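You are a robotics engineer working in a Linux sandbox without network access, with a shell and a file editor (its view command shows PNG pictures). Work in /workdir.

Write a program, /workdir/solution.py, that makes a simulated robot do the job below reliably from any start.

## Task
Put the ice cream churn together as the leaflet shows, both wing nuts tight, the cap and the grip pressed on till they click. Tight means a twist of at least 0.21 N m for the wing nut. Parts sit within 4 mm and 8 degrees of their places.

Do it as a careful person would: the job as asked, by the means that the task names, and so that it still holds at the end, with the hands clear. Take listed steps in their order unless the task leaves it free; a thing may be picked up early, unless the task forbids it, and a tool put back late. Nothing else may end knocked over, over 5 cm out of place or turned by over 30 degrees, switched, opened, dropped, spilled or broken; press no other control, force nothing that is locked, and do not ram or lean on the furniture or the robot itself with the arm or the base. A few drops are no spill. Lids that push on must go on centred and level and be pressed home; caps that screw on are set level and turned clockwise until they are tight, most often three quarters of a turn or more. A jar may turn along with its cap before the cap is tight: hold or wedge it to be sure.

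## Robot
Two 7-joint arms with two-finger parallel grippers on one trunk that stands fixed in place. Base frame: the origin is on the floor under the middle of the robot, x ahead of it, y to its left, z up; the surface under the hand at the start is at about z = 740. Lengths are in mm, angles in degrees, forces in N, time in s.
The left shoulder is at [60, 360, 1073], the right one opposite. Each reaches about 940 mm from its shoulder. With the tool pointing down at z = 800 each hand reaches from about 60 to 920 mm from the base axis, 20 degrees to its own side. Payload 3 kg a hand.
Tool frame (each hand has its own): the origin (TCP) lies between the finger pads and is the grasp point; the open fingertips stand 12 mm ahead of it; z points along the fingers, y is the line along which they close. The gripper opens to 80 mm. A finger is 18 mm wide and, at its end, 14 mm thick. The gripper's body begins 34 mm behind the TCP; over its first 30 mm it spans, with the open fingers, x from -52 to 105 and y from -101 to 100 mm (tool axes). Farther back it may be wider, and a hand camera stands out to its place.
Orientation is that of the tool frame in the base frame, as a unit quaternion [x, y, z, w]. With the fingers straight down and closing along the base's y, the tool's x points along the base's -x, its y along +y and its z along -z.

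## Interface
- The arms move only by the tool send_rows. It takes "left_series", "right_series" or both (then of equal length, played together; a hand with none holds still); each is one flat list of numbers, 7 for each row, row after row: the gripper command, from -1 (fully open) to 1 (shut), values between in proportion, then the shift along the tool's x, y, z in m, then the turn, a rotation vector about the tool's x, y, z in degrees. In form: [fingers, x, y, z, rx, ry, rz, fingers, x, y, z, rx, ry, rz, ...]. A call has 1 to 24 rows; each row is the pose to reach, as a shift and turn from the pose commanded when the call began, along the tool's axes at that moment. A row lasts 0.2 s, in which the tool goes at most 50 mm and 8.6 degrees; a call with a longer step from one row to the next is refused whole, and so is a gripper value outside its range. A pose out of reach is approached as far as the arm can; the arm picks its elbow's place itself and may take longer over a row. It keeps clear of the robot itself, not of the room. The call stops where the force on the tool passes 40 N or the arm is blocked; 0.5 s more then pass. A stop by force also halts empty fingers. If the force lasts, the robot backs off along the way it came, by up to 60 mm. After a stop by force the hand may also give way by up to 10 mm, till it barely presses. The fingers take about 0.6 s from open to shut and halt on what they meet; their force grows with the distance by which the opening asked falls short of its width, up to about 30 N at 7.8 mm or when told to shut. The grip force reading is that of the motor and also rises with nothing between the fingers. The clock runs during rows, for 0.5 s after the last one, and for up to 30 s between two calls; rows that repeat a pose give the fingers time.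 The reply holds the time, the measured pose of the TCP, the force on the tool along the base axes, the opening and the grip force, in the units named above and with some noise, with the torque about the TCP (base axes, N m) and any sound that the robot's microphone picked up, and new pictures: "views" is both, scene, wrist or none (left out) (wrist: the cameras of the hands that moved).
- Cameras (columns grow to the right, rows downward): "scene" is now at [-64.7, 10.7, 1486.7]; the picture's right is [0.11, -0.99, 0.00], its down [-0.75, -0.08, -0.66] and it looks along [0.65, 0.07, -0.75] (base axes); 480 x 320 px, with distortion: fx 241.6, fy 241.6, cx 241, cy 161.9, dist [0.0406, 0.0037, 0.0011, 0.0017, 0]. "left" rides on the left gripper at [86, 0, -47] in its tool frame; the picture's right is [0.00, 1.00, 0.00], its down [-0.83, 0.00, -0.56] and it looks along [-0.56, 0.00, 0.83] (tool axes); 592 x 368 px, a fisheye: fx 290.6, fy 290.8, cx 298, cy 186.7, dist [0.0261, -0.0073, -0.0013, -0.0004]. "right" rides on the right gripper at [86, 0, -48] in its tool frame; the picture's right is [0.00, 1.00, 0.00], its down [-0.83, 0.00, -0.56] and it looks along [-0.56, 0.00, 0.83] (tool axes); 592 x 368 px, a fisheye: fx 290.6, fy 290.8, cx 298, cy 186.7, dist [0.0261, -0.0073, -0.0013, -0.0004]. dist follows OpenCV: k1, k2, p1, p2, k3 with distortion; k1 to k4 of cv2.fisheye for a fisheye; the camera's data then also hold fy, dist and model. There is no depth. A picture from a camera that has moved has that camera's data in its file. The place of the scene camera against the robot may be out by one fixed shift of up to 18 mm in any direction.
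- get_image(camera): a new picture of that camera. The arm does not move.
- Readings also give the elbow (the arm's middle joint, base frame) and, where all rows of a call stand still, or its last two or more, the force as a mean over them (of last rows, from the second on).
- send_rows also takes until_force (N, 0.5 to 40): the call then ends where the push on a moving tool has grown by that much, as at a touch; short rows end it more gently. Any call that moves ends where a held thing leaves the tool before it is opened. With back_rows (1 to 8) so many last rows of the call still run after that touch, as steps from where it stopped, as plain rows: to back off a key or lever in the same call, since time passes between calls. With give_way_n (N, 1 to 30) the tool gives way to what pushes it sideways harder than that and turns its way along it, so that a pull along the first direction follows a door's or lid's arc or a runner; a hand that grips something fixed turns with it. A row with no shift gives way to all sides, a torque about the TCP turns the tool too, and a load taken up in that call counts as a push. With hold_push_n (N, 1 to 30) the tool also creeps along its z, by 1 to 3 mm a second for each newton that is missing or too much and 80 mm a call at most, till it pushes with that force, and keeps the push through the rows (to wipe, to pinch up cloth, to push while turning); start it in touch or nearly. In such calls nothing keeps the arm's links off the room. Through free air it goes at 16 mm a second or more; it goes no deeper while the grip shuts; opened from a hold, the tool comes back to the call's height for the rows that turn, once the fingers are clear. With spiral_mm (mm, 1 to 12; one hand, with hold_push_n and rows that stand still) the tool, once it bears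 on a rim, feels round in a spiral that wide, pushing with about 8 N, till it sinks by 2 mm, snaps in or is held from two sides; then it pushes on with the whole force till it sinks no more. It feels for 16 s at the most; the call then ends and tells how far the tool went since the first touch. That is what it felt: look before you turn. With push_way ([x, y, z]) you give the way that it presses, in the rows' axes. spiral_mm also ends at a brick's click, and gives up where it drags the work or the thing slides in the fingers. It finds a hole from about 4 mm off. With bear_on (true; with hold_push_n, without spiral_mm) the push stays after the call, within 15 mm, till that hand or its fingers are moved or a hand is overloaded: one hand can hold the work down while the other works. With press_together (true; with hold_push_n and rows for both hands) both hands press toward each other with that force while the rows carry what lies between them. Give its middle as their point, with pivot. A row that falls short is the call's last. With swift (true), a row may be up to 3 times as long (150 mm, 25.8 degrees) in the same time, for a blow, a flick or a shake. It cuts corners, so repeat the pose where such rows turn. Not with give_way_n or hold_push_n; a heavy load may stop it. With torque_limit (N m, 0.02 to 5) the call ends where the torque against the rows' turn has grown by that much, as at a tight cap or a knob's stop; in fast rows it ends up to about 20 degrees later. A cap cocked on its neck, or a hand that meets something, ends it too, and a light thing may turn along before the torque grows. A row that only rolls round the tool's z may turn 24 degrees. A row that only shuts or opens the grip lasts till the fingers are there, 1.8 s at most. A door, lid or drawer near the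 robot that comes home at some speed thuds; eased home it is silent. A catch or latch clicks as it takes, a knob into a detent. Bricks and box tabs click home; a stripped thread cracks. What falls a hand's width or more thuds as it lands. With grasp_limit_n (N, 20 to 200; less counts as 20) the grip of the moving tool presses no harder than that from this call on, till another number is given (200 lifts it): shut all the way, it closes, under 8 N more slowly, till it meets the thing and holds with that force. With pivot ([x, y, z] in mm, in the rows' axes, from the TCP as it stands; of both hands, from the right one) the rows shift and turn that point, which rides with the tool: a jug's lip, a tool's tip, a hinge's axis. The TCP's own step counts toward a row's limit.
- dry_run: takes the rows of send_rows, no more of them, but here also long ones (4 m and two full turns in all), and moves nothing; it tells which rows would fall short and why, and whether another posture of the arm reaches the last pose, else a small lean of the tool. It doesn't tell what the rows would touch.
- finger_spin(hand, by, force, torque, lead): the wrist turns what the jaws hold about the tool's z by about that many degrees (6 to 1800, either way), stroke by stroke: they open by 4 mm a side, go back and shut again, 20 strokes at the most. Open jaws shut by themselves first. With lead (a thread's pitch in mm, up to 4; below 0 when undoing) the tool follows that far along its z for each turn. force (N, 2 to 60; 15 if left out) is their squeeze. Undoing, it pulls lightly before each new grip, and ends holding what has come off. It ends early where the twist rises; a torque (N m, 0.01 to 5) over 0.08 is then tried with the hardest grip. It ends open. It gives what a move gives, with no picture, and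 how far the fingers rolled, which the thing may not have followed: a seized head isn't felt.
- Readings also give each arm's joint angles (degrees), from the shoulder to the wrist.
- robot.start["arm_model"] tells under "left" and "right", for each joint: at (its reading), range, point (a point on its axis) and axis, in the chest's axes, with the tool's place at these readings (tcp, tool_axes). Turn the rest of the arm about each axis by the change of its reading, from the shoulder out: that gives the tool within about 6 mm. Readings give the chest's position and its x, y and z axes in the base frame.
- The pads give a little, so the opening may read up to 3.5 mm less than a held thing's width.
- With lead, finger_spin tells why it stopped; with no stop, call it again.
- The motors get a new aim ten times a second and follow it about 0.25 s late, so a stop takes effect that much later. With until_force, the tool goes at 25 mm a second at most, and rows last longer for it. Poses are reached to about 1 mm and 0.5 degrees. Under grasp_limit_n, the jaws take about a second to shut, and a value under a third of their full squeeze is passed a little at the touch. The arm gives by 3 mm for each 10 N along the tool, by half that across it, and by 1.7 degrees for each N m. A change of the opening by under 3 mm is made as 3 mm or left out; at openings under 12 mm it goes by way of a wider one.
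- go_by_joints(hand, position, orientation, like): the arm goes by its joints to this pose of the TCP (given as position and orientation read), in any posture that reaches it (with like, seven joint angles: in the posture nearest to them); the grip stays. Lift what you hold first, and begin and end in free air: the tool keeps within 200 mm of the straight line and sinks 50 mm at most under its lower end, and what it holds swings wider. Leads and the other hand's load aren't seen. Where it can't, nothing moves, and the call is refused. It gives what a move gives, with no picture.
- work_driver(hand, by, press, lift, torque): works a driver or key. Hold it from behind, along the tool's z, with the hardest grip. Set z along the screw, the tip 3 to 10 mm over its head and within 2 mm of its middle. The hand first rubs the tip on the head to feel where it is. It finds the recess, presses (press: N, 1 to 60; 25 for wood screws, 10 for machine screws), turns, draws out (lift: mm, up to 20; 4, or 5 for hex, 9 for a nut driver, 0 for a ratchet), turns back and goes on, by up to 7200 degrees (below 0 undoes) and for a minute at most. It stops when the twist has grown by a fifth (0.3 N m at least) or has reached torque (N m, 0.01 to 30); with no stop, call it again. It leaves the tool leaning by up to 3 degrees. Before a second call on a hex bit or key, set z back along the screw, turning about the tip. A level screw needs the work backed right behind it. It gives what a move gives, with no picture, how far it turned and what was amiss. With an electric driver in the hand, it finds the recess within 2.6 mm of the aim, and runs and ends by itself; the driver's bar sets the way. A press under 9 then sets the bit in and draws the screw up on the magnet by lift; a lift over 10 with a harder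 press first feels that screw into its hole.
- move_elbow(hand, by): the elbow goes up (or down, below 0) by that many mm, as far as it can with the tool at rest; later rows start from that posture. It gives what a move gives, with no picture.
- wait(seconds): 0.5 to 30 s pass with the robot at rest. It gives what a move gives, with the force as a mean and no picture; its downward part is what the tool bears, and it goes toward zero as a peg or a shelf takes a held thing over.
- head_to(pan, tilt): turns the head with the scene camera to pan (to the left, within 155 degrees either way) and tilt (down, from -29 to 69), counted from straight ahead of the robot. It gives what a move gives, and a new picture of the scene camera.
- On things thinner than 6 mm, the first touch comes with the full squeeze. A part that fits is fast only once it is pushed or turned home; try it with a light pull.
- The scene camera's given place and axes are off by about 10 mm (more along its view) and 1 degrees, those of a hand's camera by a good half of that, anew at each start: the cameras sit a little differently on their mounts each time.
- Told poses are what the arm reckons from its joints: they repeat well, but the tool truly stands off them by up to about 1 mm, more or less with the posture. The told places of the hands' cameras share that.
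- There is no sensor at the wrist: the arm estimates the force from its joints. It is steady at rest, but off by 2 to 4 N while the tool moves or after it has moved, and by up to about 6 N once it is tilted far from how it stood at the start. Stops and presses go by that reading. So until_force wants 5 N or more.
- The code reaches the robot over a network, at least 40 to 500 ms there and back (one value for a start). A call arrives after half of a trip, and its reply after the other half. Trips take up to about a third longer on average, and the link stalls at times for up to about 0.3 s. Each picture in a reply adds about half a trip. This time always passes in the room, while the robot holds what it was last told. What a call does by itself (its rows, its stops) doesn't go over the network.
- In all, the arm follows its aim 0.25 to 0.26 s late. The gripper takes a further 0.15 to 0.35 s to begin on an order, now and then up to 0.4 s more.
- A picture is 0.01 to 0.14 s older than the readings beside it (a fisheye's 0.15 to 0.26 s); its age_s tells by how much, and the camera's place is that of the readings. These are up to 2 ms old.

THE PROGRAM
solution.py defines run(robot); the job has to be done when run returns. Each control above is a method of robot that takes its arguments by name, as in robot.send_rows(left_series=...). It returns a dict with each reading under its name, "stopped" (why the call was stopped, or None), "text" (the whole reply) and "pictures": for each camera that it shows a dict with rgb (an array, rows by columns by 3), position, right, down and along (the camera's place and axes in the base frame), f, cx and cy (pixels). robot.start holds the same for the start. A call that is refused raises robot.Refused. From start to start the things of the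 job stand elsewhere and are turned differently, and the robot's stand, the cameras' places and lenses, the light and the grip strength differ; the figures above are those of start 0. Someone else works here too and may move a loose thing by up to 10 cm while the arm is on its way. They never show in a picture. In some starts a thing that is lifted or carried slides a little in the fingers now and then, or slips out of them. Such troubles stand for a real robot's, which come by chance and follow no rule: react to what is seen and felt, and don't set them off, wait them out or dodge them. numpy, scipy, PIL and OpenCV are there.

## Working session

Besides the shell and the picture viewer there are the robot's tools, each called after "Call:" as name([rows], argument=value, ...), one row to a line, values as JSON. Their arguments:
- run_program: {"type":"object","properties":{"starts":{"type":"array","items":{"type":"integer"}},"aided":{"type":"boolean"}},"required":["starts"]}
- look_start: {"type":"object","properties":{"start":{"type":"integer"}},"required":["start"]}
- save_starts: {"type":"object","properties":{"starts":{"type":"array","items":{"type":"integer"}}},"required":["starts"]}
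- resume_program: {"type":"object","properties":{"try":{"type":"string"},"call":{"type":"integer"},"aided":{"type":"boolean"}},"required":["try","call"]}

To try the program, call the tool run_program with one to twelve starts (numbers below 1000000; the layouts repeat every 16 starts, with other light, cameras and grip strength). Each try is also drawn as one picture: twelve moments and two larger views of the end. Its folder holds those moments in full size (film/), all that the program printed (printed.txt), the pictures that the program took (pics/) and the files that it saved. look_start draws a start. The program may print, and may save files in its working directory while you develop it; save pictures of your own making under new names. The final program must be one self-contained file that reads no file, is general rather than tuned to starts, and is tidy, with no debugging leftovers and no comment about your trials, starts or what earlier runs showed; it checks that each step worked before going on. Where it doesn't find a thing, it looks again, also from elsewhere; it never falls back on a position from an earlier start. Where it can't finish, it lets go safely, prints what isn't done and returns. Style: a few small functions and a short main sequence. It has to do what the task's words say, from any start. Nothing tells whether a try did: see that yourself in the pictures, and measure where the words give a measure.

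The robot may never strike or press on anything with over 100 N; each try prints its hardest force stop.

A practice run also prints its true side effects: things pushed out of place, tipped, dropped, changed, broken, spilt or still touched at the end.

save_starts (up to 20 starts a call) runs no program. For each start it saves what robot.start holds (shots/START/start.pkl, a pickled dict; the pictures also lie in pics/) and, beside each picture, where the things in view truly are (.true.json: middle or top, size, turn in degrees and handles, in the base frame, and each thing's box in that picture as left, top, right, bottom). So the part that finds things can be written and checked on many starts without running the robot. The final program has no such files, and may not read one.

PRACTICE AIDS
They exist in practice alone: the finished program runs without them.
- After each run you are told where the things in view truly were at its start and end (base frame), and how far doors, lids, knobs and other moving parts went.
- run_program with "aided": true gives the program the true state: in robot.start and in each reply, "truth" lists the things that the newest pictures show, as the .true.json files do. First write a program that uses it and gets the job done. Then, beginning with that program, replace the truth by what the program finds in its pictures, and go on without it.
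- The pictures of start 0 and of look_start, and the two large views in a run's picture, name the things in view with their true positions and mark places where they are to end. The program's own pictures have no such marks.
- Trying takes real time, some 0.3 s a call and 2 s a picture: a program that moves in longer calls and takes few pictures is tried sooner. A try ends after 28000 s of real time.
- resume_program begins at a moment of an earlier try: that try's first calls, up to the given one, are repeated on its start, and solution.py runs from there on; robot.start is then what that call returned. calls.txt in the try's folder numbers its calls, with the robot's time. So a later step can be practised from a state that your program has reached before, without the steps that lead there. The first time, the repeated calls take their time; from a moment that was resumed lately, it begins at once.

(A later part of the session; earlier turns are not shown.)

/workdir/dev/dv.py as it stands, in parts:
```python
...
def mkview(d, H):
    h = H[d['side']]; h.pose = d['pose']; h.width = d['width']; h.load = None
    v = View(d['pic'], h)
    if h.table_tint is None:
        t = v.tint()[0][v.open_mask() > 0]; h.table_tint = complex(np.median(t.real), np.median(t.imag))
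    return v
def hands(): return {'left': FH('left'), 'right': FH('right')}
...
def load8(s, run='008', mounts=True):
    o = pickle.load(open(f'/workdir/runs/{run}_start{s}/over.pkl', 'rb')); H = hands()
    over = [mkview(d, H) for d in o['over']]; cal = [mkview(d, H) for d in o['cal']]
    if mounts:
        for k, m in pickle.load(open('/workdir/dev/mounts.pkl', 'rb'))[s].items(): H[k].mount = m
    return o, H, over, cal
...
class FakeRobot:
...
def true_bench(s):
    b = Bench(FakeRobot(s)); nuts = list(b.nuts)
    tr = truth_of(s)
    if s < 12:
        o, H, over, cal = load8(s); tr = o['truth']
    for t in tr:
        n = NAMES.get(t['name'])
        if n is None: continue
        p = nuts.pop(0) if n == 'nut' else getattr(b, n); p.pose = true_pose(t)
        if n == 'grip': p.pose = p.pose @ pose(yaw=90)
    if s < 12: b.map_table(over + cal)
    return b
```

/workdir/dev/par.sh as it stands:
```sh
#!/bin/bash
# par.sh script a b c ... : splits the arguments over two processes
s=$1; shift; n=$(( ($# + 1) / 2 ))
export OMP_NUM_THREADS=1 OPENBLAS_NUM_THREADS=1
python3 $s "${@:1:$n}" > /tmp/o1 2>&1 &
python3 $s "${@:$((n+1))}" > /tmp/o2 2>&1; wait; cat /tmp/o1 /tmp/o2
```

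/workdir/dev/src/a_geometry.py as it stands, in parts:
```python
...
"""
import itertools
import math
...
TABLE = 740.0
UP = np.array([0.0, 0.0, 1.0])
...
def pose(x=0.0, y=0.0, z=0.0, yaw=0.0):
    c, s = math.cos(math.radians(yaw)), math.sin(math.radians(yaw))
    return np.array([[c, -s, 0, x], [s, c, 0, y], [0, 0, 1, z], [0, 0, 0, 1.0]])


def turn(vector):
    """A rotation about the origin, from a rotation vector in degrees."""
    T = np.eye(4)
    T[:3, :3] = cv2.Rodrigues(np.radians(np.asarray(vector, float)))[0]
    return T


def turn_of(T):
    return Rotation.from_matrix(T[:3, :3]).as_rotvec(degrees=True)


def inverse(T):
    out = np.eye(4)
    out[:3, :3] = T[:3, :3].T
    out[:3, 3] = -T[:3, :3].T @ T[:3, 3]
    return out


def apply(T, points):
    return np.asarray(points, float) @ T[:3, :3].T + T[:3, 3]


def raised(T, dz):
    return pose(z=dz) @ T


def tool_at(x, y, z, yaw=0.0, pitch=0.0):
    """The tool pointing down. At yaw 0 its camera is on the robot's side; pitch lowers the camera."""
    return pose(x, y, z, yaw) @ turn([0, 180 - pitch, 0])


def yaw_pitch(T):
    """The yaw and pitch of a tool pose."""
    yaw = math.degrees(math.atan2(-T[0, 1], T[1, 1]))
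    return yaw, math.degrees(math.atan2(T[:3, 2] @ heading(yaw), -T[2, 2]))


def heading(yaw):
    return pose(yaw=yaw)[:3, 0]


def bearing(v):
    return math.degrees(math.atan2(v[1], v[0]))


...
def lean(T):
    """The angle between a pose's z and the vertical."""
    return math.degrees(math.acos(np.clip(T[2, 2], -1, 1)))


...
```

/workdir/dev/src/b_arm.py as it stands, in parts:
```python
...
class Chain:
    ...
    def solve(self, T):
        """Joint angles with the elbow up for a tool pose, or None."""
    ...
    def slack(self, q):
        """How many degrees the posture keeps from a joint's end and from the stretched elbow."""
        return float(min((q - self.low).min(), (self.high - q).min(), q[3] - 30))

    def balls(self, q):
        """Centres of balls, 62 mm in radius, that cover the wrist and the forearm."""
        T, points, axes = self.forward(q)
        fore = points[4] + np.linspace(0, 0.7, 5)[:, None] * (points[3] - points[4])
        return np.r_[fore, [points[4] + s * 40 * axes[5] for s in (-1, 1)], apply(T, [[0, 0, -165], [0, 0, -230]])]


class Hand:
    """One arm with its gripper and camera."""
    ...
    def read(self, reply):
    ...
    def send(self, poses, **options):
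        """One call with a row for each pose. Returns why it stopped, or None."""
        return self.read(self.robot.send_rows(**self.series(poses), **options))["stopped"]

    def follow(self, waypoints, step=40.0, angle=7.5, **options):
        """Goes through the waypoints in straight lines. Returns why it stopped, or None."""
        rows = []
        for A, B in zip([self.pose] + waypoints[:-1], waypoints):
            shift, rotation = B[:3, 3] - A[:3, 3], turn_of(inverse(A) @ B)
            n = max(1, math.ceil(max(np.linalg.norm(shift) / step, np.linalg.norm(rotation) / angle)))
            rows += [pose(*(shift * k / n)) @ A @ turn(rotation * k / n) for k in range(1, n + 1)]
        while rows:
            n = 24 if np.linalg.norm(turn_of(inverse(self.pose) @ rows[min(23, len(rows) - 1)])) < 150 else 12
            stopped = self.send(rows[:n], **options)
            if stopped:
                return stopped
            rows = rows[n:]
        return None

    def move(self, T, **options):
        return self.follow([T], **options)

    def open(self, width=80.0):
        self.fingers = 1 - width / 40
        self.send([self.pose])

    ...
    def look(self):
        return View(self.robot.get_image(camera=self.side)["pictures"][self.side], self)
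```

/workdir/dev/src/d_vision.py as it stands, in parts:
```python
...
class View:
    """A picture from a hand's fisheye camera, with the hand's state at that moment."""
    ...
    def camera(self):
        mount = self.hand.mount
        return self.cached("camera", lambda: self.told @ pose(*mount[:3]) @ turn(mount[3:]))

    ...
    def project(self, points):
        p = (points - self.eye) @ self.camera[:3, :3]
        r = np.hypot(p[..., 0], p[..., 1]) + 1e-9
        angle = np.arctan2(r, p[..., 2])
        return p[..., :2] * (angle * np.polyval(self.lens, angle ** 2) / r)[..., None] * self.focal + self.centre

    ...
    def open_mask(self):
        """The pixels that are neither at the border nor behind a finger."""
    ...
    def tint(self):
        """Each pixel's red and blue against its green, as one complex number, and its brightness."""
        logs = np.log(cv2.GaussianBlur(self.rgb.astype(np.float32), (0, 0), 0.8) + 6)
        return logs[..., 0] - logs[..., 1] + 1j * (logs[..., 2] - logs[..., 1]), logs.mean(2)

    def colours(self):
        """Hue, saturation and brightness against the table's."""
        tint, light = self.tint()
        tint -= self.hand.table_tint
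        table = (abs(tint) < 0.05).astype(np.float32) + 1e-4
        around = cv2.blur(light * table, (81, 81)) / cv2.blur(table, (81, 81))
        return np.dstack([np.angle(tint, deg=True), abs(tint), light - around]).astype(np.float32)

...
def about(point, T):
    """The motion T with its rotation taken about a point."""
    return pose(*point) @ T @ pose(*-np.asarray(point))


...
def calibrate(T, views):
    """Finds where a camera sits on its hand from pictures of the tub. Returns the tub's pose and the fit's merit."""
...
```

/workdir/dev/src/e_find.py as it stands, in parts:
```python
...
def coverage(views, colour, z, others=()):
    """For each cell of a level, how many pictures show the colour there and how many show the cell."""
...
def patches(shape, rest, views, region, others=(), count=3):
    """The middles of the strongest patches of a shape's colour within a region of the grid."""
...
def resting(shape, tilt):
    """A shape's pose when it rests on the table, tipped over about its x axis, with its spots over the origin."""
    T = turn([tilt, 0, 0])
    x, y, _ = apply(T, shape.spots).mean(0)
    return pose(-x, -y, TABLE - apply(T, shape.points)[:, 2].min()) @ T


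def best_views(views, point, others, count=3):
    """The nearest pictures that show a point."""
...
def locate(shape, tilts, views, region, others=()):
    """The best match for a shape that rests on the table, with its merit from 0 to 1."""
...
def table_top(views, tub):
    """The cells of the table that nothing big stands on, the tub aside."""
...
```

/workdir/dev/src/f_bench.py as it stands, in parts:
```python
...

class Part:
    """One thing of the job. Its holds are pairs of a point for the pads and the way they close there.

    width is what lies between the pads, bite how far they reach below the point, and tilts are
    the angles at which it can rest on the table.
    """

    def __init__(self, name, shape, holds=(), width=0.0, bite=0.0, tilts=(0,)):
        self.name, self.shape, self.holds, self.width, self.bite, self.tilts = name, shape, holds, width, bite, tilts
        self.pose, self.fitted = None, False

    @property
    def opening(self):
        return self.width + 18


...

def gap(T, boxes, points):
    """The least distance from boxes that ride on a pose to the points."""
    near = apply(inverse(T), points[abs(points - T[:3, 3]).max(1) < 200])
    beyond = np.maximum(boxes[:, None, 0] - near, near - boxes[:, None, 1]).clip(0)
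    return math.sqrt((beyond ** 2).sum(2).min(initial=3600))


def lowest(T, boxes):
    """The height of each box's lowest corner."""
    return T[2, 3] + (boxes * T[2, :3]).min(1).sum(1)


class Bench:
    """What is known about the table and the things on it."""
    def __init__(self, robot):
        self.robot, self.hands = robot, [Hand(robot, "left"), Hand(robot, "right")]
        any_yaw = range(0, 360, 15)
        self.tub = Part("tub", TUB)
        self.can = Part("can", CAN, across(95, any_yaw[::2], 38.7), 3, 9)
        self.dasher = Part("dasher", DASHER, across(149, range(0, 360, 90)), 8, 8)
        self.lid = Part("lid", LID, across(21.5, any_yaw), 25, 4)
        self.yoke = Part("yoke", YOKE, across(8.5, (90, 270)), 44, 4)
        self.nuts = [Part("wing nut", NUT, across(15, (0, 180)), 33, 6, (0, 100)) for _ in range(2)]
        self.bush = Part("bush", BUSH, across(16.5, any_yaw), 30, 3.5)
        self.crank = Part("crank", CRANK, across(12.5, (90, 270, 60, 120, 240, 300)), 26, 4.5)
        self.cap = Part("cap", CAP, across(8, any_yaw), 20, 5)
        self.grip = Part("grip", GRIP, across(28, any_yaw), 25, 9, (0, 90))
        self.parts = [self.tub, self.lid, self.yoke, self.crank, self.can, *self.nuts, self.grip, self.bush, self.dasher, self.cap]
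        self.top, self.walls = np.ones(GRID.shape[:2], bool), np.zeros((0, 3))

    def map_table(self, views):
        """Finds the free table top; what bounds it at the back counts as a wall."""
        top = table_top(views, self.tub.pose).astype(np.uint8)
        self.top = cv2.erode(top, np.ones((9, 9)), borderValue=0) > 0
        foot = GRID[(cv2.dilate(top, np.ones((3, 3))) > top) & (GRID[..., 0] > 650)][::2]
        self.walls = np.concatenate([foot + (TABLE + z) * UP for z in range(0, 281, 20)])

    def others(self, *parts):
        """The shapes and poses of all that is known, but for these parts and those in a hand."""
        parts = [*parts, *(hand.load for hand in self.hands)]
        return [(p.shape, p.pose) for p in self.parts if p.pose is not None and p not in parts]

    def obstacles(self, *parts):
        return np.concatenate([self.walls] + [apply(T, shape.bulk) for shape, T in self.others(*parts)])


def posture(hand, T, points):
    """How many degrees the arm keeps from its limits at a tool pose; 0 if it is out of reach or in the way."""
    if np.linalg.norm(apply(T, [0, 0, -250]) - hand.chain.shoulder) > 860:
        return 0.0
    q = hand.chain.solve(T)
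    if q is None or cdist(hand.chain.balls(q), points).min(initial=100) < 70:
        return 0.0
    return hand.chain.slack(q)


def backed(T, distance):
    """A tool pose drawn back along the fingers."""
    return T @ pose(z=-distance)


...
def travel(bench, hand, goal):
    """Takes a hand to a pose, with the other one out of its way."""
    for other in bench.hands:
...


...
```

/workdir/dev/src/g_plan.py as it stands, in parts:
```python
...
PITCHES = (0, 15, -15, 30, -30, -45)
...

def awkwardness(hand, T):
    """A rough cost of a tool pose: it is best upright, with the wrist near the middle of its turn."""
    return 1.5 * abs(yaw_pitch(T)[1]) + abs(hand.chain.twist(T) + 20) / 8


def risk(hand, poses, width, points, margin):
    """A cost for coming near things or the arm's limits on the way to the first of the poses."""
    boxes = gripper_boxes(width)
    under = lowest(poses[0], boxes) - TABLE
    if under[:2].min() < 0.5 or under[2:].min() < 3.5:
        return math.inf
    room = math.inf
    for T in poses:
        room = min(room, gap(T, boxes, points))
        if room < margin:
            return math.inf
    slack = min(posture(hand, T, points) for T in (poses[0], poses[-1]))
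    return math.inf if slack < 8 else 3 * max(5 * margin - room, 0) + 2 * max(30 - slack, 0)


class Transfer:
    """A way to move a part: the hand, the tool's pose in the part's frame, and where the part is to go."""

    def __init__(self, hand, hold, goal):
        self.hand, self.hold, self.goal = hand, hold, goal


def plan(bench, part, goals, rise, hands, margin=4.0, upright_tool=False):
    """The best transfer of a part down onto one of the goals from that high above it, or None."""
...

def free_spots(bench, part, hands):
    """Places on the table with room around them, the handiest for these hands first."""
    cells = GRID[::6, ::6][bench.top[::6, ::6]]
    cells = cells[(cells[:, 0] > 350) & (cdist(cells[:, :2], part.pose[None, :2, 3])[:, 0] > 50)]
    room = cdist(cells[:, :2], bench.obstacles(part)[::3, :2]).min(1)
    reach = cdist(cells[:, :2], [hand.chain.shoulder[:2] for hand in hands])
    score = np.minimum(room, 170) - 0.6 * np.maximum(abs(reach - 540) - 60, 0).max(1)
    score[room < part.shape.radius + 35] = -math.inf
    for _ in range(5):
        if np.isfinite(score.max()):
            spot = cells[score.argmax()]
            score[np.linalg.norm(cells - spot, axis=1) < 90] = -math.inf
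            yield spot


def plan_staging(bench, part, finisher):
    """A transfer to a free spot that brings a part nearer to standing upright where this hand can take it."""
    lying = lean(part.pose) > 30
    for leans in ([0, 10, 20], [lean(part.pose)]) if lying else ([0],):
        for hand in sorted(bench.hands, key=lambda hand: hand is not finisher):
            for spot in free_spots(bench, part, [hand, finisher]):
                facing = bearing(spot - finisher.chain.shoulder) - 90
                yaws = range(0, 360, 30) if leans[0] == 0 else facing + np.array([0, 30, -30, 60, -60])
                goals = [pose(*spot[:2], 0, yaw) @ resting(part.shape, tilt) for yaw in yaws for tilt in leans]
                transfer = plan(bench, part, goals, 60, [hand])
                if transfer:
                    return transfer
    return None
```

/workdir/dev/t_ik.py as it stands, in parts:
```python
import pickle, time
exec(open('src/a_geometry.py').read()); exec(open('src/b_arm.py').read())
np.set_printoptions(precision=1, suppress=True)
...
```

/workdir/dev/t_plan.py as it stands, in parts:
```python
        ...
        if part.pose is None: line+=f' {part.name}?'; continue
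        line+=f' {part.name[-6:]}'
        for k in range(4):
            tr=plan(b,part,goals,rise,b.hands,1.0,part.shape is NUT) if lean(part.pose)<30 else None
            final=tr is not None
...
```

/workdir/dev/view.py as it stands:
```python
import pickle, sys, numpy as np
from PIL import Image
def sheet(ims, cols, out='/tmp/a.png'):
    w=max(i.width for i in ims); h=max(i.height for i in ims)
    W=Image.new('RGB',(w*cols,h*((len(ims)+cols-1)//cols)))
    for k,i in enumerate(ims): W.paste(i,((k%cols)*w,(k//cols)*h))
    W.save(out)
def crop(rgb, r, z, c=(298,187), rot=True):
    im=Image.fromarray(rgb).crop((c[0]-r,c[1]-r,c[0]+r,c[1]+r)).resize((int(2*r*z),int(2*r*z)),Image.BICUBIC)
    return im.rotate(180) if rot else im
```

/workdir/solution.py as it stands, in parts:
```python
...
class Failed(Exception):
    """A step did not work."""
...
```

```bash
cd /workdir/dev; python3 - <<'E'
s=open('src/f_bench.py').read()
a=s.index('class Part:'); b=s.index('def gap(')
s=s[:a]+'''Hold = collections.namedtuple("Hold", "point way width cost", defaults=[0.0])


class Part:
    """One thing of the job.

    Each hold is a point for the pads, the way they close there and the width between them. bite is
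    how far they reach below that point, and tilts are the angles at which the part rests on a table.
    """

    def __init__(self, name, shape, holds=(), bite=0.0, tilts=(0,)):
        self.name, self.shape, self.holds, self.bite, self.tilts = name, shape, holds, bite, tilts
        self.pose, self.fitted = None, False


def across(z, width, yaws, cost=0.0):
    return [Hold(z * UP, heading(yaw), width, cost) for yaw in yaws]


def gripper_boxes(width):
    """The gripper as boxes in the tool frame, each given by two corners; the fingertips come first."""
    finger = np.array([[(-9, 0, -6), (9, 14, 12)], [(-10, 8, -15), (10, 21, -6)], [(-10, 10, -34), (10, 28, -15)]])
    pair = np.sort(np.stack([(finger + [0, width / 2, 0]) * [1, side, 1] for side in (1, -1)], 1), axis=2)
    return np.r_[pair.reshape(-1, 2, 3), [[(-22, -101, -110), (22, 101, -34)], [(-52, -17, -83), (-22, 17, -44)],
                                          [(22, -15, -100), (93, 15, -42)], [(93, -15, -100), (111, 15, -55)]]]


'''+s[b:]
a=s.index('        any_yaw = range'); b=s.index('        self.parts = [')
s=s[:a]+'''        any_yaw = range(0, 360, 15)
        self.tub = Part("tub", TUB)
        self.can = Part("can", CAN, [Hold(38.7 * heading(yaw) + 97 * UP, way * heading(yaw), 3)
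                                     for yaw in any_yaw for way in (1, -1)], 9)
        self.dasher = Part("dasher", DASHER, across(149, 8, range(0, 360, 90)), 8)
        self.lid = Part("lid", LID, across(21.5, 25, any_yaw), 4)
        self.yoke = Part("yoke", YOKE, [Hold(np.array([x, 0, 8.5]), heading(yaw), 44, 2 * abs(x))
                                        for x in (0, -20, 20) for yaw in (90, 270)], 4)
        self.nuts = [Part("wing nut", NUT, across(15, 33, (0, 180)), 6, (0, 100)) for _ in range(2)]
        self.bush = Part("bush", BUSH, across(16.5, 30, any_yaw), 3.5)
        self.crank = Part("crank", CRANK, across(12.5, 26, (90, 270)) + across(12.5, 26, (60, 120, 240, 300), 30), 4.5)
        self.cap = Part("cap", CAP, across(8, 20, any_yaw), 5)
        self.grip = Part("grip", GRIP, across(28, 25, any_yaw), 9, (0, 90))
'''+s[b:]
a=s.index('    def map_table'); b=s.index('    def others(')
s=s[:a]+'''    def map_table(self, views):
        """Finds the free table top. What bounds it at the back is a wall; the widest of that, the leaflet, leans back."""
        top = table_top(views, self.tub.pose).astype(np.uint8)
        self.top = cv2.erode(top, np.ones((9, 9)), borderValue=0) > 0
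        foot = GRID[(top > cv2.erode(top, np.ones((3, 3)))) & (GRID[..., 0] > 650)][::2]
        standing = (top == 0) & (abs(GRID[..., 0] - 830) < 180) & (abs(GRID[..., 1]) < 560)
        slope = np.zeros(len(foot))
        for _, y, width, _ in cv2.connectedComponentsWithStats(standing.astype(np.uint8))[2][1:, [1, 0, 2, 3]]:
            if width * CELL > 300:
                slope[abs(foot[:, 1] - GRID[0, y + width // 2, 1]) < width * CELL / 2 + 10] = math.tan(math.radians(24))
        self.walls = np.concatenate([foot + np.outer(slope, [z, 0, 0]) + (TABLE + z) * UP for z in range(0, 281, 14)])

'''+s[b:]
open('src/f_bench.py','w').write(s)

s=open('src/g_plan.py').read()
a=s.index('PITCHES'); b=s.index('def awkwardness')
s=s[:a]+'''PITCHES = (0, 10, -10, 20, -20, 30, -30, -45)
HOVER = 100.0
PLAY = 13.0


def rough_holds(part):
    """Holds across the middle of a part in every level direction, good enough to move it about."""
    for yaw in range(0, 360, 20):
        way = part.pose[:3, :3].T @ heading(yaw)
        reach = (part.shape.points - part.shape.middle) @ way
        yield Hold(part.shape.middle + way * (reach.max() + reach.min()) / 2, way, np.ptp(reach), 60 + 100 * (1 - abs(way).max()))


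def grasps(part):
    """The tool poses that hold a part where it stands, each with its hold."""
    holds = [*part.holds, *(rough_holds(part) if lean(part.pose) > 30 else ())]
    for hold, pitch in itertools.product(holds, PITCHES):
        point, way = apply(part.pose, hold.point), part.pose[:3, :3] @ hold.way
        if abs(way[2]) < 0.15:
            corner = np.array([9 * np.sign(pitch), 0, 9])
            T = tool_at(*point, bearing(way) - 90, pitch)
            share = 1 - min(part.bite, point[2] - TABLE - 1) / -(T[2, :3] @ corner)
            yield T @ pose(*-(3 * UP + max(share, 0) * corner)), hold


'''+s[b:]
a=s.index('class Transfer'); b=s.index('def free_spots')
s=s[:a]+'''def plan(bench, part, goals, rise, hands, margin=4.0, steepest=90):
    """The best transfer of a part down onto one of the goals from that high above it, or None."""
    points, known, options = bench.obstacles(part), {}, []

    def once(hand, poses, width, least):
        key = (hand.side, len(poses), np.round(poses[0], 2).tobytes())
        if key not in known:
            known[key] = risk(hand, poses, width + PLAY, points, least)
        return known[key]

    for hand, (grasp, hold) in itertools.product(hands, grasps(part)):
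        tool, cost = inverse(part.pose) @ grasp, hold.cost + awkwardness(hand, grasp)
        options += [(cost + awkwardness(hand, goal @ tool) + 2 * lean(goal), Transfer(hand, tool, hold.width, goal))
                    for goal in goals if abs(goal[2] @ tool[:, 1]) < 0.05 and abs(yaw_pitch(goal @ tool)[1]) < steepest]
    least, best = math.inf, None
    for cost, option in sorted(options, key=lambda item: item[0]):
        hand, tool, width, goal = option
        if cost < least:
            cost += once(hand, [backed(part.pose @ tool, d) for d in (0, 25, 50, 75, HOVER)], width, 4.0)
        if cost < least:
            cost += once(hand, [raised(goal @ tool, dz) for dz in (0, 20, 50, rise)], width, margin)
        if cost < least:
            least, best = cost, option
    return best


'''+s[b:]
s=s.replace("PLAY = 13.0\n",'''PLAY = 13.0

Transfer = collections.namedtuple("Transfer", "hand tool width goal")
''')
s=s.replace("under[:2].min() < 0.5 or under[2:].min() < 3.5","under[:2].min() < 0.5 or under[2:].min() < 3.5")
open('src/g_plan.py','w').write(s)
s=open('t_plan.py').read()
s=s.replace("part.shape is NUT)","5 if part.shape is NUT else 90)").replace("tr.hold","tr.tool").replace("{part.name[-6:]}","{part.name.split()[-1]}")
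open('t_plan.py','w').write(s)
E
sed -i 's/^import itertools/import collections\nimport itertools/' src/a_geometry.py
./par.sh t_plan.py 0 1 2 3 4 5 6 7 8 9 10 11 12 13 14 15
```

```text
0: can[l0] dasher[l0] lid[l0] yoke[l0] nut[l-10>100][r0>100][r30>19][r0] nut[r30>19][l0] bush[l0] crank[l0] cap[r0] grip FAIL t10
1: can[l0] dasher[l0] lid[l0] yoke[l0] nut[r0>100][l30>19][l0] nut[l-20>100][l30>19][l0] bush[l0] crank[r0] cap[r0] grip FAIL t15
2: can[l0] dasher[l0] lid[l0] yoke[r0] nut[r0>100][r30>19][r0] nut[r30>19][l0] bush[l0] crank[r0] cap[r0] grip[r30>0][r0] t4
3: can[l-20] dasher[l0] lid[l0] yoke[l20] nut FAIL nut[l0>100][l0>100][l30>19][l0] bush[l10] crank[l0] cap[r30] grip[r30>0][l0] t34
4: can[l20] dasher[l0] lid[l0] yoke[r0] nut[r30>19][l0] nut[r0>100][l0>100][l30>19][l0] bush[l0] crank[l0] cap[r0] grip FAIL t15
5: can[l0] dasher[l10] lid[r0] yoke[r0] nut[l10>100][l30>19][l0] nut[r30>19][r0] bush[r10] crank[r0] cap[r0] grip[r30>0][r0] t4
6: can[l0] dasher[l0] lid[l0] yoke[l0] nut[r0>100][r30>19][r0] nut[r30>19][r0] bush[l0] crank[r20] cap[l0] grip[r30>0][r0] t5
7: can[l0] dasher[l0] lid[r0] yoke[l0] nut[r0>100][r0>100][r0>100][r0>100] nut[r30>19][l0] bush[l0] crank[r0] cap[r0] grip FAIL t8
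8: can[l0] dasher[r0] lid[l0] yoke[l0] nut[l30>19][l0] nut[r30>19][r0] bush[r0] crank[r0] cap[r10] grip[l30>0][l0] t3
9: can[l0] dasher[l0] lid[l0] yoke[l0] nut[r0>100][r0>100][r30>19][r0] nut[r30>100][l30>19][l0] bush FAIL crank[r0] cap[r0] grip[l30>0][l0] t22
10: can[r0] dasher[l0] lid[r0] yoke[l0] nut[r30>19][l0] nut[l30>19][l0] bush[l0] crank[l0] cap[l10] grip FAIL t4
11: can[l0] dasher[r0] lid[l0] yoke[l0] nut[r30>19][l0] nut[r10>100][r30>19][r0] bush[r10] crank[r0] cap[l0] grip[r30>0][l0] t7
12: can[l0] dasher[l0] lid[l0] yoke[r0] nut[r30>19][r0] nut[r30>19][l0] bush[l0] crank[l0] cap[r0] grip[r30>0][r0] t5
13: can[l0] dasher[l0] lid[r0] yoke[r0] nut[l30>19][l0] nut[r0>100][l0>100][l30>19][l0] bush[l0] crank[r0] cap[r0] grip FAIL t14
14: can[l0] dasher[l0] lid[l0] yoke[r0] nut[r0>100][r0>100][r30>19][r0] nut[l30>19][r0] bush[l0] crank[r0] cap[r0] grip[r30>0][r0] t5
15: can[l0] dasher[l20] lid[l0] yoke[l0] nut[l-30>100][l0>100][l30>19][l0] nut[r30>19][r0] bush[l0] crank[r10] cap[l0] grip FAIL t9
```

```bash
cd /workdir/dev; sed -i 's/p.pose = p.pose @ pose(yaw=90)/p.pose = p.pose @ pose(yaw=90 if (p.pose @ pose(yaw=90))[2, 1] > 0 else -90)/' dv.py
cat > t1.py <<'E'
from dv import *
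import dv
dv.PITCHES=(0,10,-10,20,-20,26,-26,32,-32,-38,-44,-50)
for s,name in ((3,'nut'),(9,'bush')):
    b=true_bench(s); t=b.tub.pose
    for p,z in ((b.can,14),(b.dasher,18),(b.lid,115),(b.yoke,139)): p.pose=t@pose(z=z)
    part=max(b.nuts,key=lambda p:p.pose[0,3]) if name=='nut' else b.bush
    print(s,part.pose[:3,3],t[:3,3])
    pts=b.obstacles(part); res=[]
    for h in b.hands:
        for T,hold in grasps(part):
            q=h.chain.solve(T)
            if q is None: continue
            B=gripper_boxes(hold.width+13)
            rooms=[gap(backed(T,d),B,pts) for d in (0,25,50,75,100)]
            res.append((min(rooms),h.side,np.round(yaw_pitch(T)),round(h.chain.slack(q)),round(cdist(h.chain.balls(q),pts).min()),np.round(rooms),np.round((lowest(T,B)-740)[2:].min()),round(hold.width)))
    for r in sorted(res,key=lambda r:-r[0])[:8]: print('  ',*r[1:])
E
python3 t1.py
```

```text
3 [878.87  67.07 747.74] [715. 212. 740.]
   left [150. -26.] 12 12 [48. 35. 23. 15. 15.] 17.0 33
   left [170. -26.] 13 14 [31. 19. 18. 18. 14.] 17.0 31
   left [143. -26.] 3 10 [44. 32. 19. 11. 11.] 17.0 33
   left [10. 26.] 2 18 [7. 1. 1. 1. 2.] 13.0 29
   left [-170.  -26.] 2 18 [7. 1. 1. 1. 2.] 17.0 29
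   left [143. -32.] 1 1 [39. 24. 10.  0.  0.] 16.0 33
   left [143. -38.] 0 2 [35. 18.  3.  0.  0.] 15.0 33
   left [143. -44.] 0 12 [31. 12.  0.  0.  0.] 11.0 33
9 [849. 134. 740.] [650. 118. 740.]
   left [-23.  10.] 13 63 [15. 11. 11. 15. 27.] 31.0 30
   left [172. -20.] 31 39 [15. 19. 11. 10. 10.] 30.0 30
   left [37. 20.] 19 48 [19. 15.  9.  9.  9.] 30.0 30
   left [-143.  -20.] 19 48 [21. 17.  8.  7.  7.] 30.0 30
   left [-38.  10.] 11 66 [2. 7. 7. 7. 7.] 31.0 30
   left [142. -10.] 5 66 [2. 7. 7. 7. 7.] 31.0 30
   left [157. -10.] 13 63 [ 2. 17. 27. 27. 27.] 31.0 30
   left [157. -20.] 19 44 [20.  4.  1.  1.  1.] 30.0 30
```

```bash
cd /workdir/dev; python3 - <<'E'
s=open('src/b_arm.py').read()
s=s.replace('''        return View(self.robot.get_image(camera=self.side)["pictures"][self.side], self)
''','''        self.send([self.pose], views="wrist")
        return View(self.reply["pictures"][self.side], self)
''')
open('src/b_arm.py','w').write(s)
s=open('src/f_bench.py').read()
s=s.replace("cdist(hand.chain.balls(q), points).min(initial=100) < 70","cdist(hand.chain.balls(q), points).min(initial=100) < 60")
open('src/f_bench.py','w').write(s)
s=open('src/d_vision.py').read()
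s=s.replace('''        tint -= self.hand.table_tint
''','''        if self.hand.table_tint is None:
            shown = tint[self.open_mask() > 0]
            self.hand.table_tint = complex(np.median(shown.real), np.median(shown.imag))
        tint -= self.hand.table_tint
''')
open('src/d_vision.py','w').write(s)
s=open('src/g_plan.py').read()
s=s.replace('''    cells = cells[(cells[:, 0] > 350) & (cdist(cells[:, :2], part.pose[None, :2, 3])[:, 0] > 50)]
''','''    cells = cells[(cells[:, 0] > 350) & (cdist(cells[:, :2], part.pose[None, :2, 3])[:, 0] > least_move)]
''').replace("def free_spots(bench, part, hands):","def free_spots(bench, part, hands, least_move):").replace("free_spots(bench, part, [hand, finisher]):","free_spots(bench, part, [hand, finisher], 0 if lying and leans[0] == 0 else 50):")
open('src/g_plan.py','w').write(s)
E
cat > src/h_look.py <<'E'
# ---------------------------------------------------------------- looking

LOOKOUTS = [(570, 100, 0), (570, 350, 0)]
MORE_LOOKOUTS = [(740, 150, -60), (450, 200, -40), (720, 450, -50), (700, 0, 50), (430, 450, 0)]
FOUND = 0.5


def look_from(bench, hand, x, y, z, yaw, pitch):
    """A picture from a pose, or from as near to it as the arm can come."""
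    points, inwards = bench.obstacles(), -heading(bearing([x, y, 0] - hand.chain.shoulder))
    poses = (pose(*back * inwards) @ tool_at(x, y, z, yaw, pitch) for back in range(0, 400, 20))
    T = next((T for T in poses if posture(hand, T, points) > 18), None)
    if T is not None:
        travel(bench, hand, T)
    return hand.look()


def look_down(bench, hand, lookouts):
    sign = hand.chain.sign
    return [look_from(bench, hand, x, sign * y, 1100, sign * yaw, -20) for x, y, yaw in lookouts]


def find_tub(bench, hand):
    """Finds the tub, and on it the true place of this hand's camera. Returns the pictures."""
    views = []
    for lookouts in (LOOKOUTS, MORE_LOOKOUTS):
        views += look_down(bench, hand, lookouts)
        for x, y, _ in patches(TUB, resting(TUB, 0), views, GRID[..., 0] > 330, count=1):
            ahead, close = bearing([x, y, 0] - hand.chain.shoulder), []
            for yaw, z, pitch in ((0, 985, 0), (-70, 1000, -5), (70, 1000, -5), (0, 1010, 15), (0, 1000, -20)):
                at = [x, y, z] - 3 * pitch * heading(ahead + yaw)
                close.append(look_from(bench, hand, *at, ahead + yaw, pitch))
            bench.tub.pose, agreed = calibrate(pose(x, y, TABLE), close)
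            if agreed > 0.45:
                return views + close
            hand.mount = np.zeros(6)
    raise Failed("the tub was not found")


def recognise(bench, parts, views):
    """Looks for parts anywhere on the table in these pictures. Returns those that are not in them."""
    for part in parts:
        part.pose = None
    for part in parts:
        merit, T = locate(part.shape, part.tilts, views, bench.top, bench.others(part))
        part.pose = T if merit > FOUND else None
    return [part for part in parts if part.pose is None]


def find(bench, parts, views=()):
    """Finds parts in the pictures at hand, else in new ones from more and more places."""
    missing, views = recognise(bench, parts, views), list(views)
    for lookouts, hand in itertools.product((LOOKOUTS, MORE_LOOKOUTS), bench.hands):
        if missing:
            views += look_down(bench, hand, lookouts)
            missing = recognise(bench, missing, views)
    if missing:
        raise Failed(f"the {missing[0].name} was not found")


def survey(bench):
    views = [view for hand in bench.hands for view in find_tub(bench, hand)]
    bench.map_table(views)
    find(bench, bench.parts[1:], views)


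E
cat > z_log.py <<'E'


# ---- DEV ONLY
import pickle, time as _time, sys as _sys
np.set_printoptions(precision=1, suppress=True, linewidth=200)
_LOG = open('log.txt', 'w'); _VIEWS = []; _T0 = _time.time(); _B = []
def log(*a):
    t = _B[0].hands[0].reply['time_s'] if _B else 0
    t = max([h.reply['time_s'] for h in _B[0].hands]) if _B else 0
    print('%.1f' % t, *[round(x, 2) if isinstance(x, float) else x for x in a], file=_LOG, flush=True)
def _state(b): return dict(parts=[(p.pose, p.fitted) for p in b.parts], mount=[h.mount for h in b.hands], tint=[h.table_tint for h in b.hands])
_look = Hand.look
def _look2(self):
    v = _look(self); pic = dict(self.reply['pictures'][self.side]); pic['rgb'] = cv2.imencode('.png', pic['rgb'])[1]
    _VIEWS.append(dict(pic=pic, pose=self.pose, width=self.width, side=self.side, t=self.reply['time_s'], by=_sys._getframe(1).f_code.co_name,
                       load=_B[0].parts.index(self.load) if self.load else None, state=_state(_B[0]), truth=self.reply.get('truth')))
    v.number = len(_VIEWS) - 1
    pickle.dump(_VIEWS[-1], open('v%03d.pkl' % v.number, 'wb')); _VIEWS[-1] = None
    return v
Hand.look = _look2
_binit = Bench.__init__
def _binit2(self, robot): _binit(self, robot); _B[:] = [self]
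Bench.__init__ = _binit2
def checkpoint(b, name):
    pickle.dump(dict(_state(b), top=b.top, walls=b.walls, fingers=[h.fingers for h in b.hands], chains=[h.chain for h in b.hands][0:0]), open(f'cp_{name}.pkl', 'wb'))
    log('CHECKPOINT', name, 'real %.0f' % (_time.time() - _T0))
E
cat > e7.py <<'E'
def run(robot):
    b = Bench(robot); survey(b); checkpoint(b, 'survey')
    for p in b.parts: log(p.name, apply(p.pose, p.shape.middle), bearing(p.pose[:3, 0]), lean(p.pose))
    sets = {}
    for h in b.hands:
        for i, p in enumerate(b.parts):
            c = apply(p.pose, p.shape.middle)
            if i == 0 or (c[1] > 0) != (h.side == 'left'): continue
            pts = b.obstacles(); r = p.shape.radius; dist = 95 + 0.9 * r; got = []
            if p is b.dasher: c = c + 45 * UP; dist = 130
            az = bearing(c - h.chain.shoulder)
            for yaw, pitch in ((0, -34), (0, 0), (0, 25), (-50, 10), (-100, -5), (-100, 20), (50, 10), (95, -10), (-170, 5)):
                T = tool_at(0, 0, 0, az + h.chain.sign * yaw, pitch); cam = apply(T, [86, 0, -47]); al = T[:3, :3] @ [-0.56, 0, 0.83]
                for extra in (0, 20, 50):
                    U = pose(*(c - (dist + extra) * al - cam)) @ T
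                    if risk(h, [U, raised(U, 40)], 80, pts, 12) < 1e9:
                        try: travel(b, h, U)
                        except Failed as e: log(e); break
                        got.append(h.look().number); break
            log(p.name, got); sets[i] = got
    pickle.dump(sets, open('sets.pkl', 'wb')); checkpoint(b, 'end')
E
cat src/*.py z_log.py e7.py > ../solution.py; python3 -c "import ast;ast.parse(open('/workdir/solution.py').read())"
```

```text
(no output)
```

Call:
run_program(starts=[12,14])

```text
start 12: the program crashed; ended at 161 s after 50 calls; force stops 0; side effects: none; picture: runs/009_start12/film.png
truly, at the start (base frame, mm): churn tub middle [671.0, 53.0, 822.0], turned -92.0 degrees; cream can middle [718.0, 271.0, 792.0], turned -116.0 degrees; churn dasher middle [714.0, 408.0, 824.0], turned 169.0 degrees; can lid middle [472.0, 338.0, 752.0], turned 79.0 degrees; churn yoke middle [817.0, -258.0, 746.0], turned -147.0 degrees; bearing bush middle [573.0, 245.0, 750.0], turned 95.0 degrees; churn crank middle [451.0, -120.0, 759.0], turned -13.0 degrees; wing nut middle [421.0, -49.0, 746.0], turned 9.0 degrees; wing nut middle [711.0, -107.0, 746.0], turned -39.0 degrees; shaft cap middle [594.0, -322.0, 748.0], turned -60.0 degrees; crank grip middle [545.0, -129.0, 752.0], turned 8.0 degrees
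truly, at the end (base frame, mm): churn tub middle [671.0, 53.0, 822.0], turned -92.0 degrees; cream can middle [718.0, 271.0, 792.0], turned -116.0 degrees; churn dasher middle [714.0, 408.0, 824.0], turned 169.0 degrees; can lid middle [472.0, 338.0, 752.0], turned 79.0 degrees; churn yoke middle [817.0, -258.0, 746.0], turned -147.0 degrees; bearing bush middle [573.0, 245.0, 750.0], turned 95.0 degrees; churn crank middle [451.0, -120.0, 759.0], turned -13.0 degrees; wing nut middle [421.0, -49.0, 746.0], turned 9.0 degrees; wing nut middle [711.0, -107.0, 746.0], turned -39.0 degrees; shaft cap middle [594.0, -322.0, 748.0], turned -60.0 degrees; crank grip middle [545.0, -129.0, 752.0], turned 8.0 degrees; leaflet middle [917.0, 75.0, 873.0], turned -90.0 degrees
Traceback (most recent call last):
  File "solution.py", line 1030, in run
    b = Bench(robot); survey(b); checkpoint(b, 'survey')
                      ~~~~~~^^^
  File "solution.py", line 1000, in survey
    find(bench, bench.parts[1:], views)
    ~~~~^^^^^^^^^^^^^^^^^^^^^^^^^^^^^^^
  File "solution.py", line 991, in find
    views += look_down(bench, hand, lookouts)
             ~~~~~~~~~^^^^^^^^^^^^^^^^^^^^^^^
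  File "solution.py", line 956, in look_down
    return [look_from(bench, hand, x, sign * y, 1100, sign * yaw, -20) for x, y, yaw in lookouts]
            ~~~~~~~~~^^^^^^^^^^^^^^^^^^^^^^^^^^^^^^^^^^^^^^^^^^^^^^^^^
  File "solution.py", line 950, in look_from
    travel(bench, hand, T)
    ~~~~~~^^^^^^^^^^^^^^^^
  File "solution.py", line 819, in travel
    travel_alone(bench, hand, goal)
    ~~~~~~~~~~~~^^^^^^^^^^^^^^^^^^^
  File "solution.py", line 823, in travel_alone
    stopped = hand.follow(route(hand, goal, bench.obstacles()))
  File "solution.py", line 199, in follow
    stopped = self.send(rows[:n], **options)
  File "solution.py", line 188, in send
    return self.read(self.robot.send_rows(**self.series(poses), **options))["stopped"]
                     ~~~~~~~~~~~~~~~~~~~~^^^^^^^^^^^^^^^^^^^^^^^^^^^^^^^^^
Refused: row 1 steps farther than a row can; nothing moved

start 14: the program crashed; ended at 55 s after 22 calls; force stops 0; side effects: none; picture: runs/009_start14/film.png
truly, at the start (base frame, mm): churn tub middle [441.0, 109.0, 822.0], turned -167.0 degrees; cream can middle [645.0, 164.0, 792.0], turned -133.0 degrees; churn dasher middle [677.0, 379.0, 824.0], turned 95.0 degrees; can lid middle [552.0, 323.0, 752.0], turned 11.0 degrees; churn yoke middle [620.0, -377.0, 746.0], turned -4.0 degrees; bearing bush middle [655.0, 273.0, 750.0], turned -118.0 degrees; churn crank middle [621.0, -230.0, 759.0], turned -40.0 degrees; wing nut middle [597.0, -80.0, 746.0], turned -166.0 degrees; wing nut middle [764.0, 144.0, 746.0], turned -139.0 degrees; shaft cap middle [690.0, -134.0, 748.0], turned 171.0 degrees; crank grip middle [520.0, -207.0, 752.0], turned 158.0 degrees; leaflet middle [923.0, -32.0, 873.0], turned -86.0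 degrees
truly, at the end (base frame, mm): churn tub middle [441.0, 109.0, 822.0], turned -167.0 degrees; cream can middle [645.0, 164.0, 792.0], turned -133.0 degrees; churn dasher middle [677.0, 379.0, 824.0], turned 95.0 degrees; can lid middle [552.0, 323.0, 752.0], turned 11.0 degrees; churn yoke middle [620.0, -377.0, 746.0], turned -4.0 degrees; bearing bush middle [655.0, 273.0, 750.0], turned -118.0 degrees; churn crank middle [621.0, -230.0, 759.0], turned -40.0 degrees; wing nut middle [597.0, -80.0, 746.0], turned -166.0 degrees; wing nut middle [764.0, 144.0, 746.0], turned -139.0 degrees; shaft cap middle [690.0, -134.0, 748.0], turned 171.0 degrees; crank grip middle [520.0, -207.0, 752.0], turned 158.0 degrees
Traceback (most recent call last):
  File "solution.py", line 1030, in run
    b = Bench(robot); survey(b); checkpoint(b, 'survey')
                      ~~~~~~^^^
  File "solution.py", line 998, in survey
    views = [view for hand in bench.hands for view in find_tub(bench, hand)]
                                                      ~~~~~~~~^^^^^^^^^^^^^
  File "solution.py", line 963, in find_tub
    views += look_down(bench, hand, lookouts)
             ~~~~~~~~~^^^^^^^^^^^^^^^^^^^^^^^
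  File "solution.py", line 956, in look_down
    return [look_from(bench, hand, x, sign * y, 1100, sign * yaw, -20) for x, y, yaw in lookouts]
            ~~~~~~~~~^^^^^^^^^^^^^^^^^^^^^^^^^^^^^^^^^^^^^^^^^^^^^^^^^
  File "solution.py", line 950, in look_from
    travel(bench, hand, T)
    ~~~~~~^^^^^^^^^^^^^^^^
  File "solution.py", line 819, in travel
    travel_alone(bench, hand, goal)
    ~~~~~~~~~~~~^^^^^^^^^^^^^^^^^^^
  File "solution.py", line 823, in travel_alone
    stopped = hand.follow(route(hand, goal, bench.obstacles()))
  File "solution.py", line 199, in follow
    stopped = self.send(rows[:n], **options)
  File "solution.py", line 188, in send
    return self.read(self.robot.send_rows(**self.series(poses), **options))["stopped"]
                     ~~~~~~~~~~~~~~~~~~~~^^^^^^^^^^^^^^^^^^^^^^^^^^^^^^^^^
Refused: row 1 steps farther than a row can; nothing moved
```

```bash
cd /workdir/dev; wc -l src/*.py | tail -12; python3 - <<'E'
s=open('src/b_arm.py').read()
a=s.index('    def follow(self'); b=s.index('    def move(self')
s=s[:a]+'''    def follow(self, waypoints, step=40.0, angle=7.5, **options):
        """Goes through the waypoints in straight lines. Returns why it stopped, or None."""
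        while waypoints:
            rows = []
            for A, B in zip([self.pose] + waypoints[:-1], waypoints):
                shift, rotation = B[:3, 3] - A[:3, 3], turn_of(inverse(A) @ B)
                n = math.ceil(max(np.linalg.norm(shift) / step, np.linalg.norm(rotation) / angle, 0.1) - 0.01)
                rows += [pose(*(shift * k / n)) @ A @ turn(rotation * k / n) for k in range(1, n + 1)]
            count = min(24, int(170 / angle))
            stopped = self.send(rows[:count], **options)
            if stopped:
                return stopped
            waypoints = rows[count:]
        return None

'''+s[b:]
open('src/b_arm.py','w').write(s)
E
cat >> dv.py <<'E'
class LP: pass
def load_run(run, numbers=None):
    """the views that a dev run saved, with the last calibration"""
    fs = sorted(glob.glob(f'/workdir/runs/{run}/v*.pkl')); H = hands(); V = {}
    last = pickle.load(open(fs[-1], 'rb'))['state']; b = Bench(FakeRobot(0))
    for h, m, t in zip(H.values(), last['mount'], last['tint']): h.mount, h.table_tint = m, t
    for f in fs:
        k = int(f[-7:-4])
        if numbers is not None and k not in numbers: continue
        d = pickle.load(open(f, 'rb')); d['pic']['rgb'] = cv2.imdecode(d['pic']['rgb'], 1); v = mkview(d, H)
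        v.d = d; v.poses = [p for p, _ in d['state']['parts']]
        if d['load'] is not None: v.load = [(b.parts[d['load']].shape, v.poses[d['load']])]
        V[k] = v
    return V, H, b
E
cat > t1.py <<'E'
from dv import *
V,H,b=load_run('009_start12'); V=list(V.values()); print(len(V),[h.mount for h in H.values()])
b.tub.pose=V[-1].poses[0]; b.map_table(V[:14])
import cProfile,pstats
pr=cProfile.Profile(); pr.enable()
for p in b.parts[1:]:
    m,T=locate(p.shape,p.tilts,V[:14],b.top,b.others(p)); p.pose=T; print(p.name,round(m,2),apply(T,p.shape.middle) if T is not None else None)
pr.disable(); pstats.Stats(pr).sort_stats('cumtime').print_stats(14)
E
python3 t1.py | cut -c1-150
```

```text
   89 src/a_geometry.py
  130 src/b_arm.py
  172 src/c_shapes.py
  216 src/d_vision.py
   82 src/e_find.py
  142 src/f_bench.py
  105 src/g_plan.py
   66 src/h_look.py
 1002 total
21 [array([-1.34,  2.71,  3.81, -0.07, -0.47,  0.3 ]), array([ 2.7 ,  3.51,  1.89, -0.44, -0.11,  0.24])]
lid 0.65 [471.08 341.18 753.84]
yoke 0.68 [ 806.9  -263.49  746.29]
crank 0.75 [ 449.49 -118.87  758.13]
can 0.81 [718.87 273.1  792.46]
wing nut 0.82 [ 710.82 -106.49  745.57]
wing nut 0.77 [419.97 -46.69 744.62]
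grip 0.79 [ 543.99 -126.21  751.28]
bush 0.7 [572.86 246.56 750.22]
dasher 0.42 [815.27 -14.39 824.27]
cap 0.78 [ 594.06 -321.73  747.51]
         1817951 function calls (1817053 primitive calls) in 11.603 seconds

   Ordered by: cumulative time
   List reduced from 219 to 14 due to restriction <14>

   ncalls  tottime  percall  cumtime  percall filename:lineno(function)
       10    0.003    0.000   11.600    1.160 /workdir/dev/src/e_find.py:57(locate)
       26    0.769    0.030    7.665    0.295 /workdir/dev/src/d_vision.py:155(search)
     1934    0.081    0.000    5.092    0.003 /workdir/dev/src/d_vision.py:109(edges)
     1934    0.169    0.000    4.633    0.002 /workdir/dev/src/c_shapes.py:118(edges)
    11017    0.763    0.000    4.214    0.000 /workdir/dev/src/c_shapes.py:105(hides)
       56    0.107    0.002    2.432    0.043 /workdir/dev/src/d_vision.py:173(fit)
     6420    1.880    0.000    2.233    0.000 /workdir/dev/src/d_vision.py:38(project)
    11017    0.041    0.000    2.170    0.000 /workdir/dev/src/c_shapes.py:102(inside)
     1318    1.002    0.001    1.880    0.001 /workdir/dev/src/d_vision.py:120(support)
       13    0.035    0.003    1.277    0.098 /workdir/dev/src/e_find.py:19(patches)
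     7610    0.041    0.000    1.273    0.000 /workdir/dev/src/d_vision.py:142(pick)
    13303    0.135    0.000    1.270    0.000 /workdir/dev/src/c_shapes.py:63(inside)
       13    0.137    0.011    1.144    0.088 /workdir/dev/src/e_find.py:8(coverage)
     7610    1.113    0.000    1.113    0.000 {remap}
```

```bash
cd /workdir/dev; cat > t1.py <<'E'
from dv import *
import dv
ims=[]
f=lambda a:Image.fromarray((np.clip(a,0,1)[::-1,::-1]*255).astype(np.uint8))
for s in (12,9,8,6):
    if s==12:
        V,H,b=load_run('009_start12'); V=list(V.values())[:14]; b.tub.pose=V[-1].poses[0]; b.map_table(V); oth=[(TUB,b.tub.pose),(CAN,pose(718,271,740))]; D=(714,408)
    else:
        o,H,over,cal=load8(s); V=over+cal; b=true_bench(s); oth=b.others(b.dasher); D=b.dasher.pose[:2,3]
    i,j=int((D[0]-240)/4),int((D[1]+700)/4)
    for col,z in ((CREAM,775),(CREAM,810),(((15,80),(0.08,0.25),(-0.1,9)),810)):
        p,sh=coverage(V,col,z,oth); ims.append(f((p/(sh+.5))[max(i-30,0):i+30,j-30:j+30]).resize((240,240)))
    for v in best_views(V,np.array([*D,800.]),oth)[:3]:
        c=v.project(np.array([[*D,810.]]))[0].astype(int); ims.append(Image.fromarray(v.rgb).crop((c[0]-60,c[1]-60,c[0]+60,c[1]+60)).resize((240,240),Image.BICUBIC).rotate(180))
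    while len(ims)%6: ims.append(Image.new('RGB',(240,240)))
sheet(ims,6)
E
python3 t1.py
```

```text
(no output)
```

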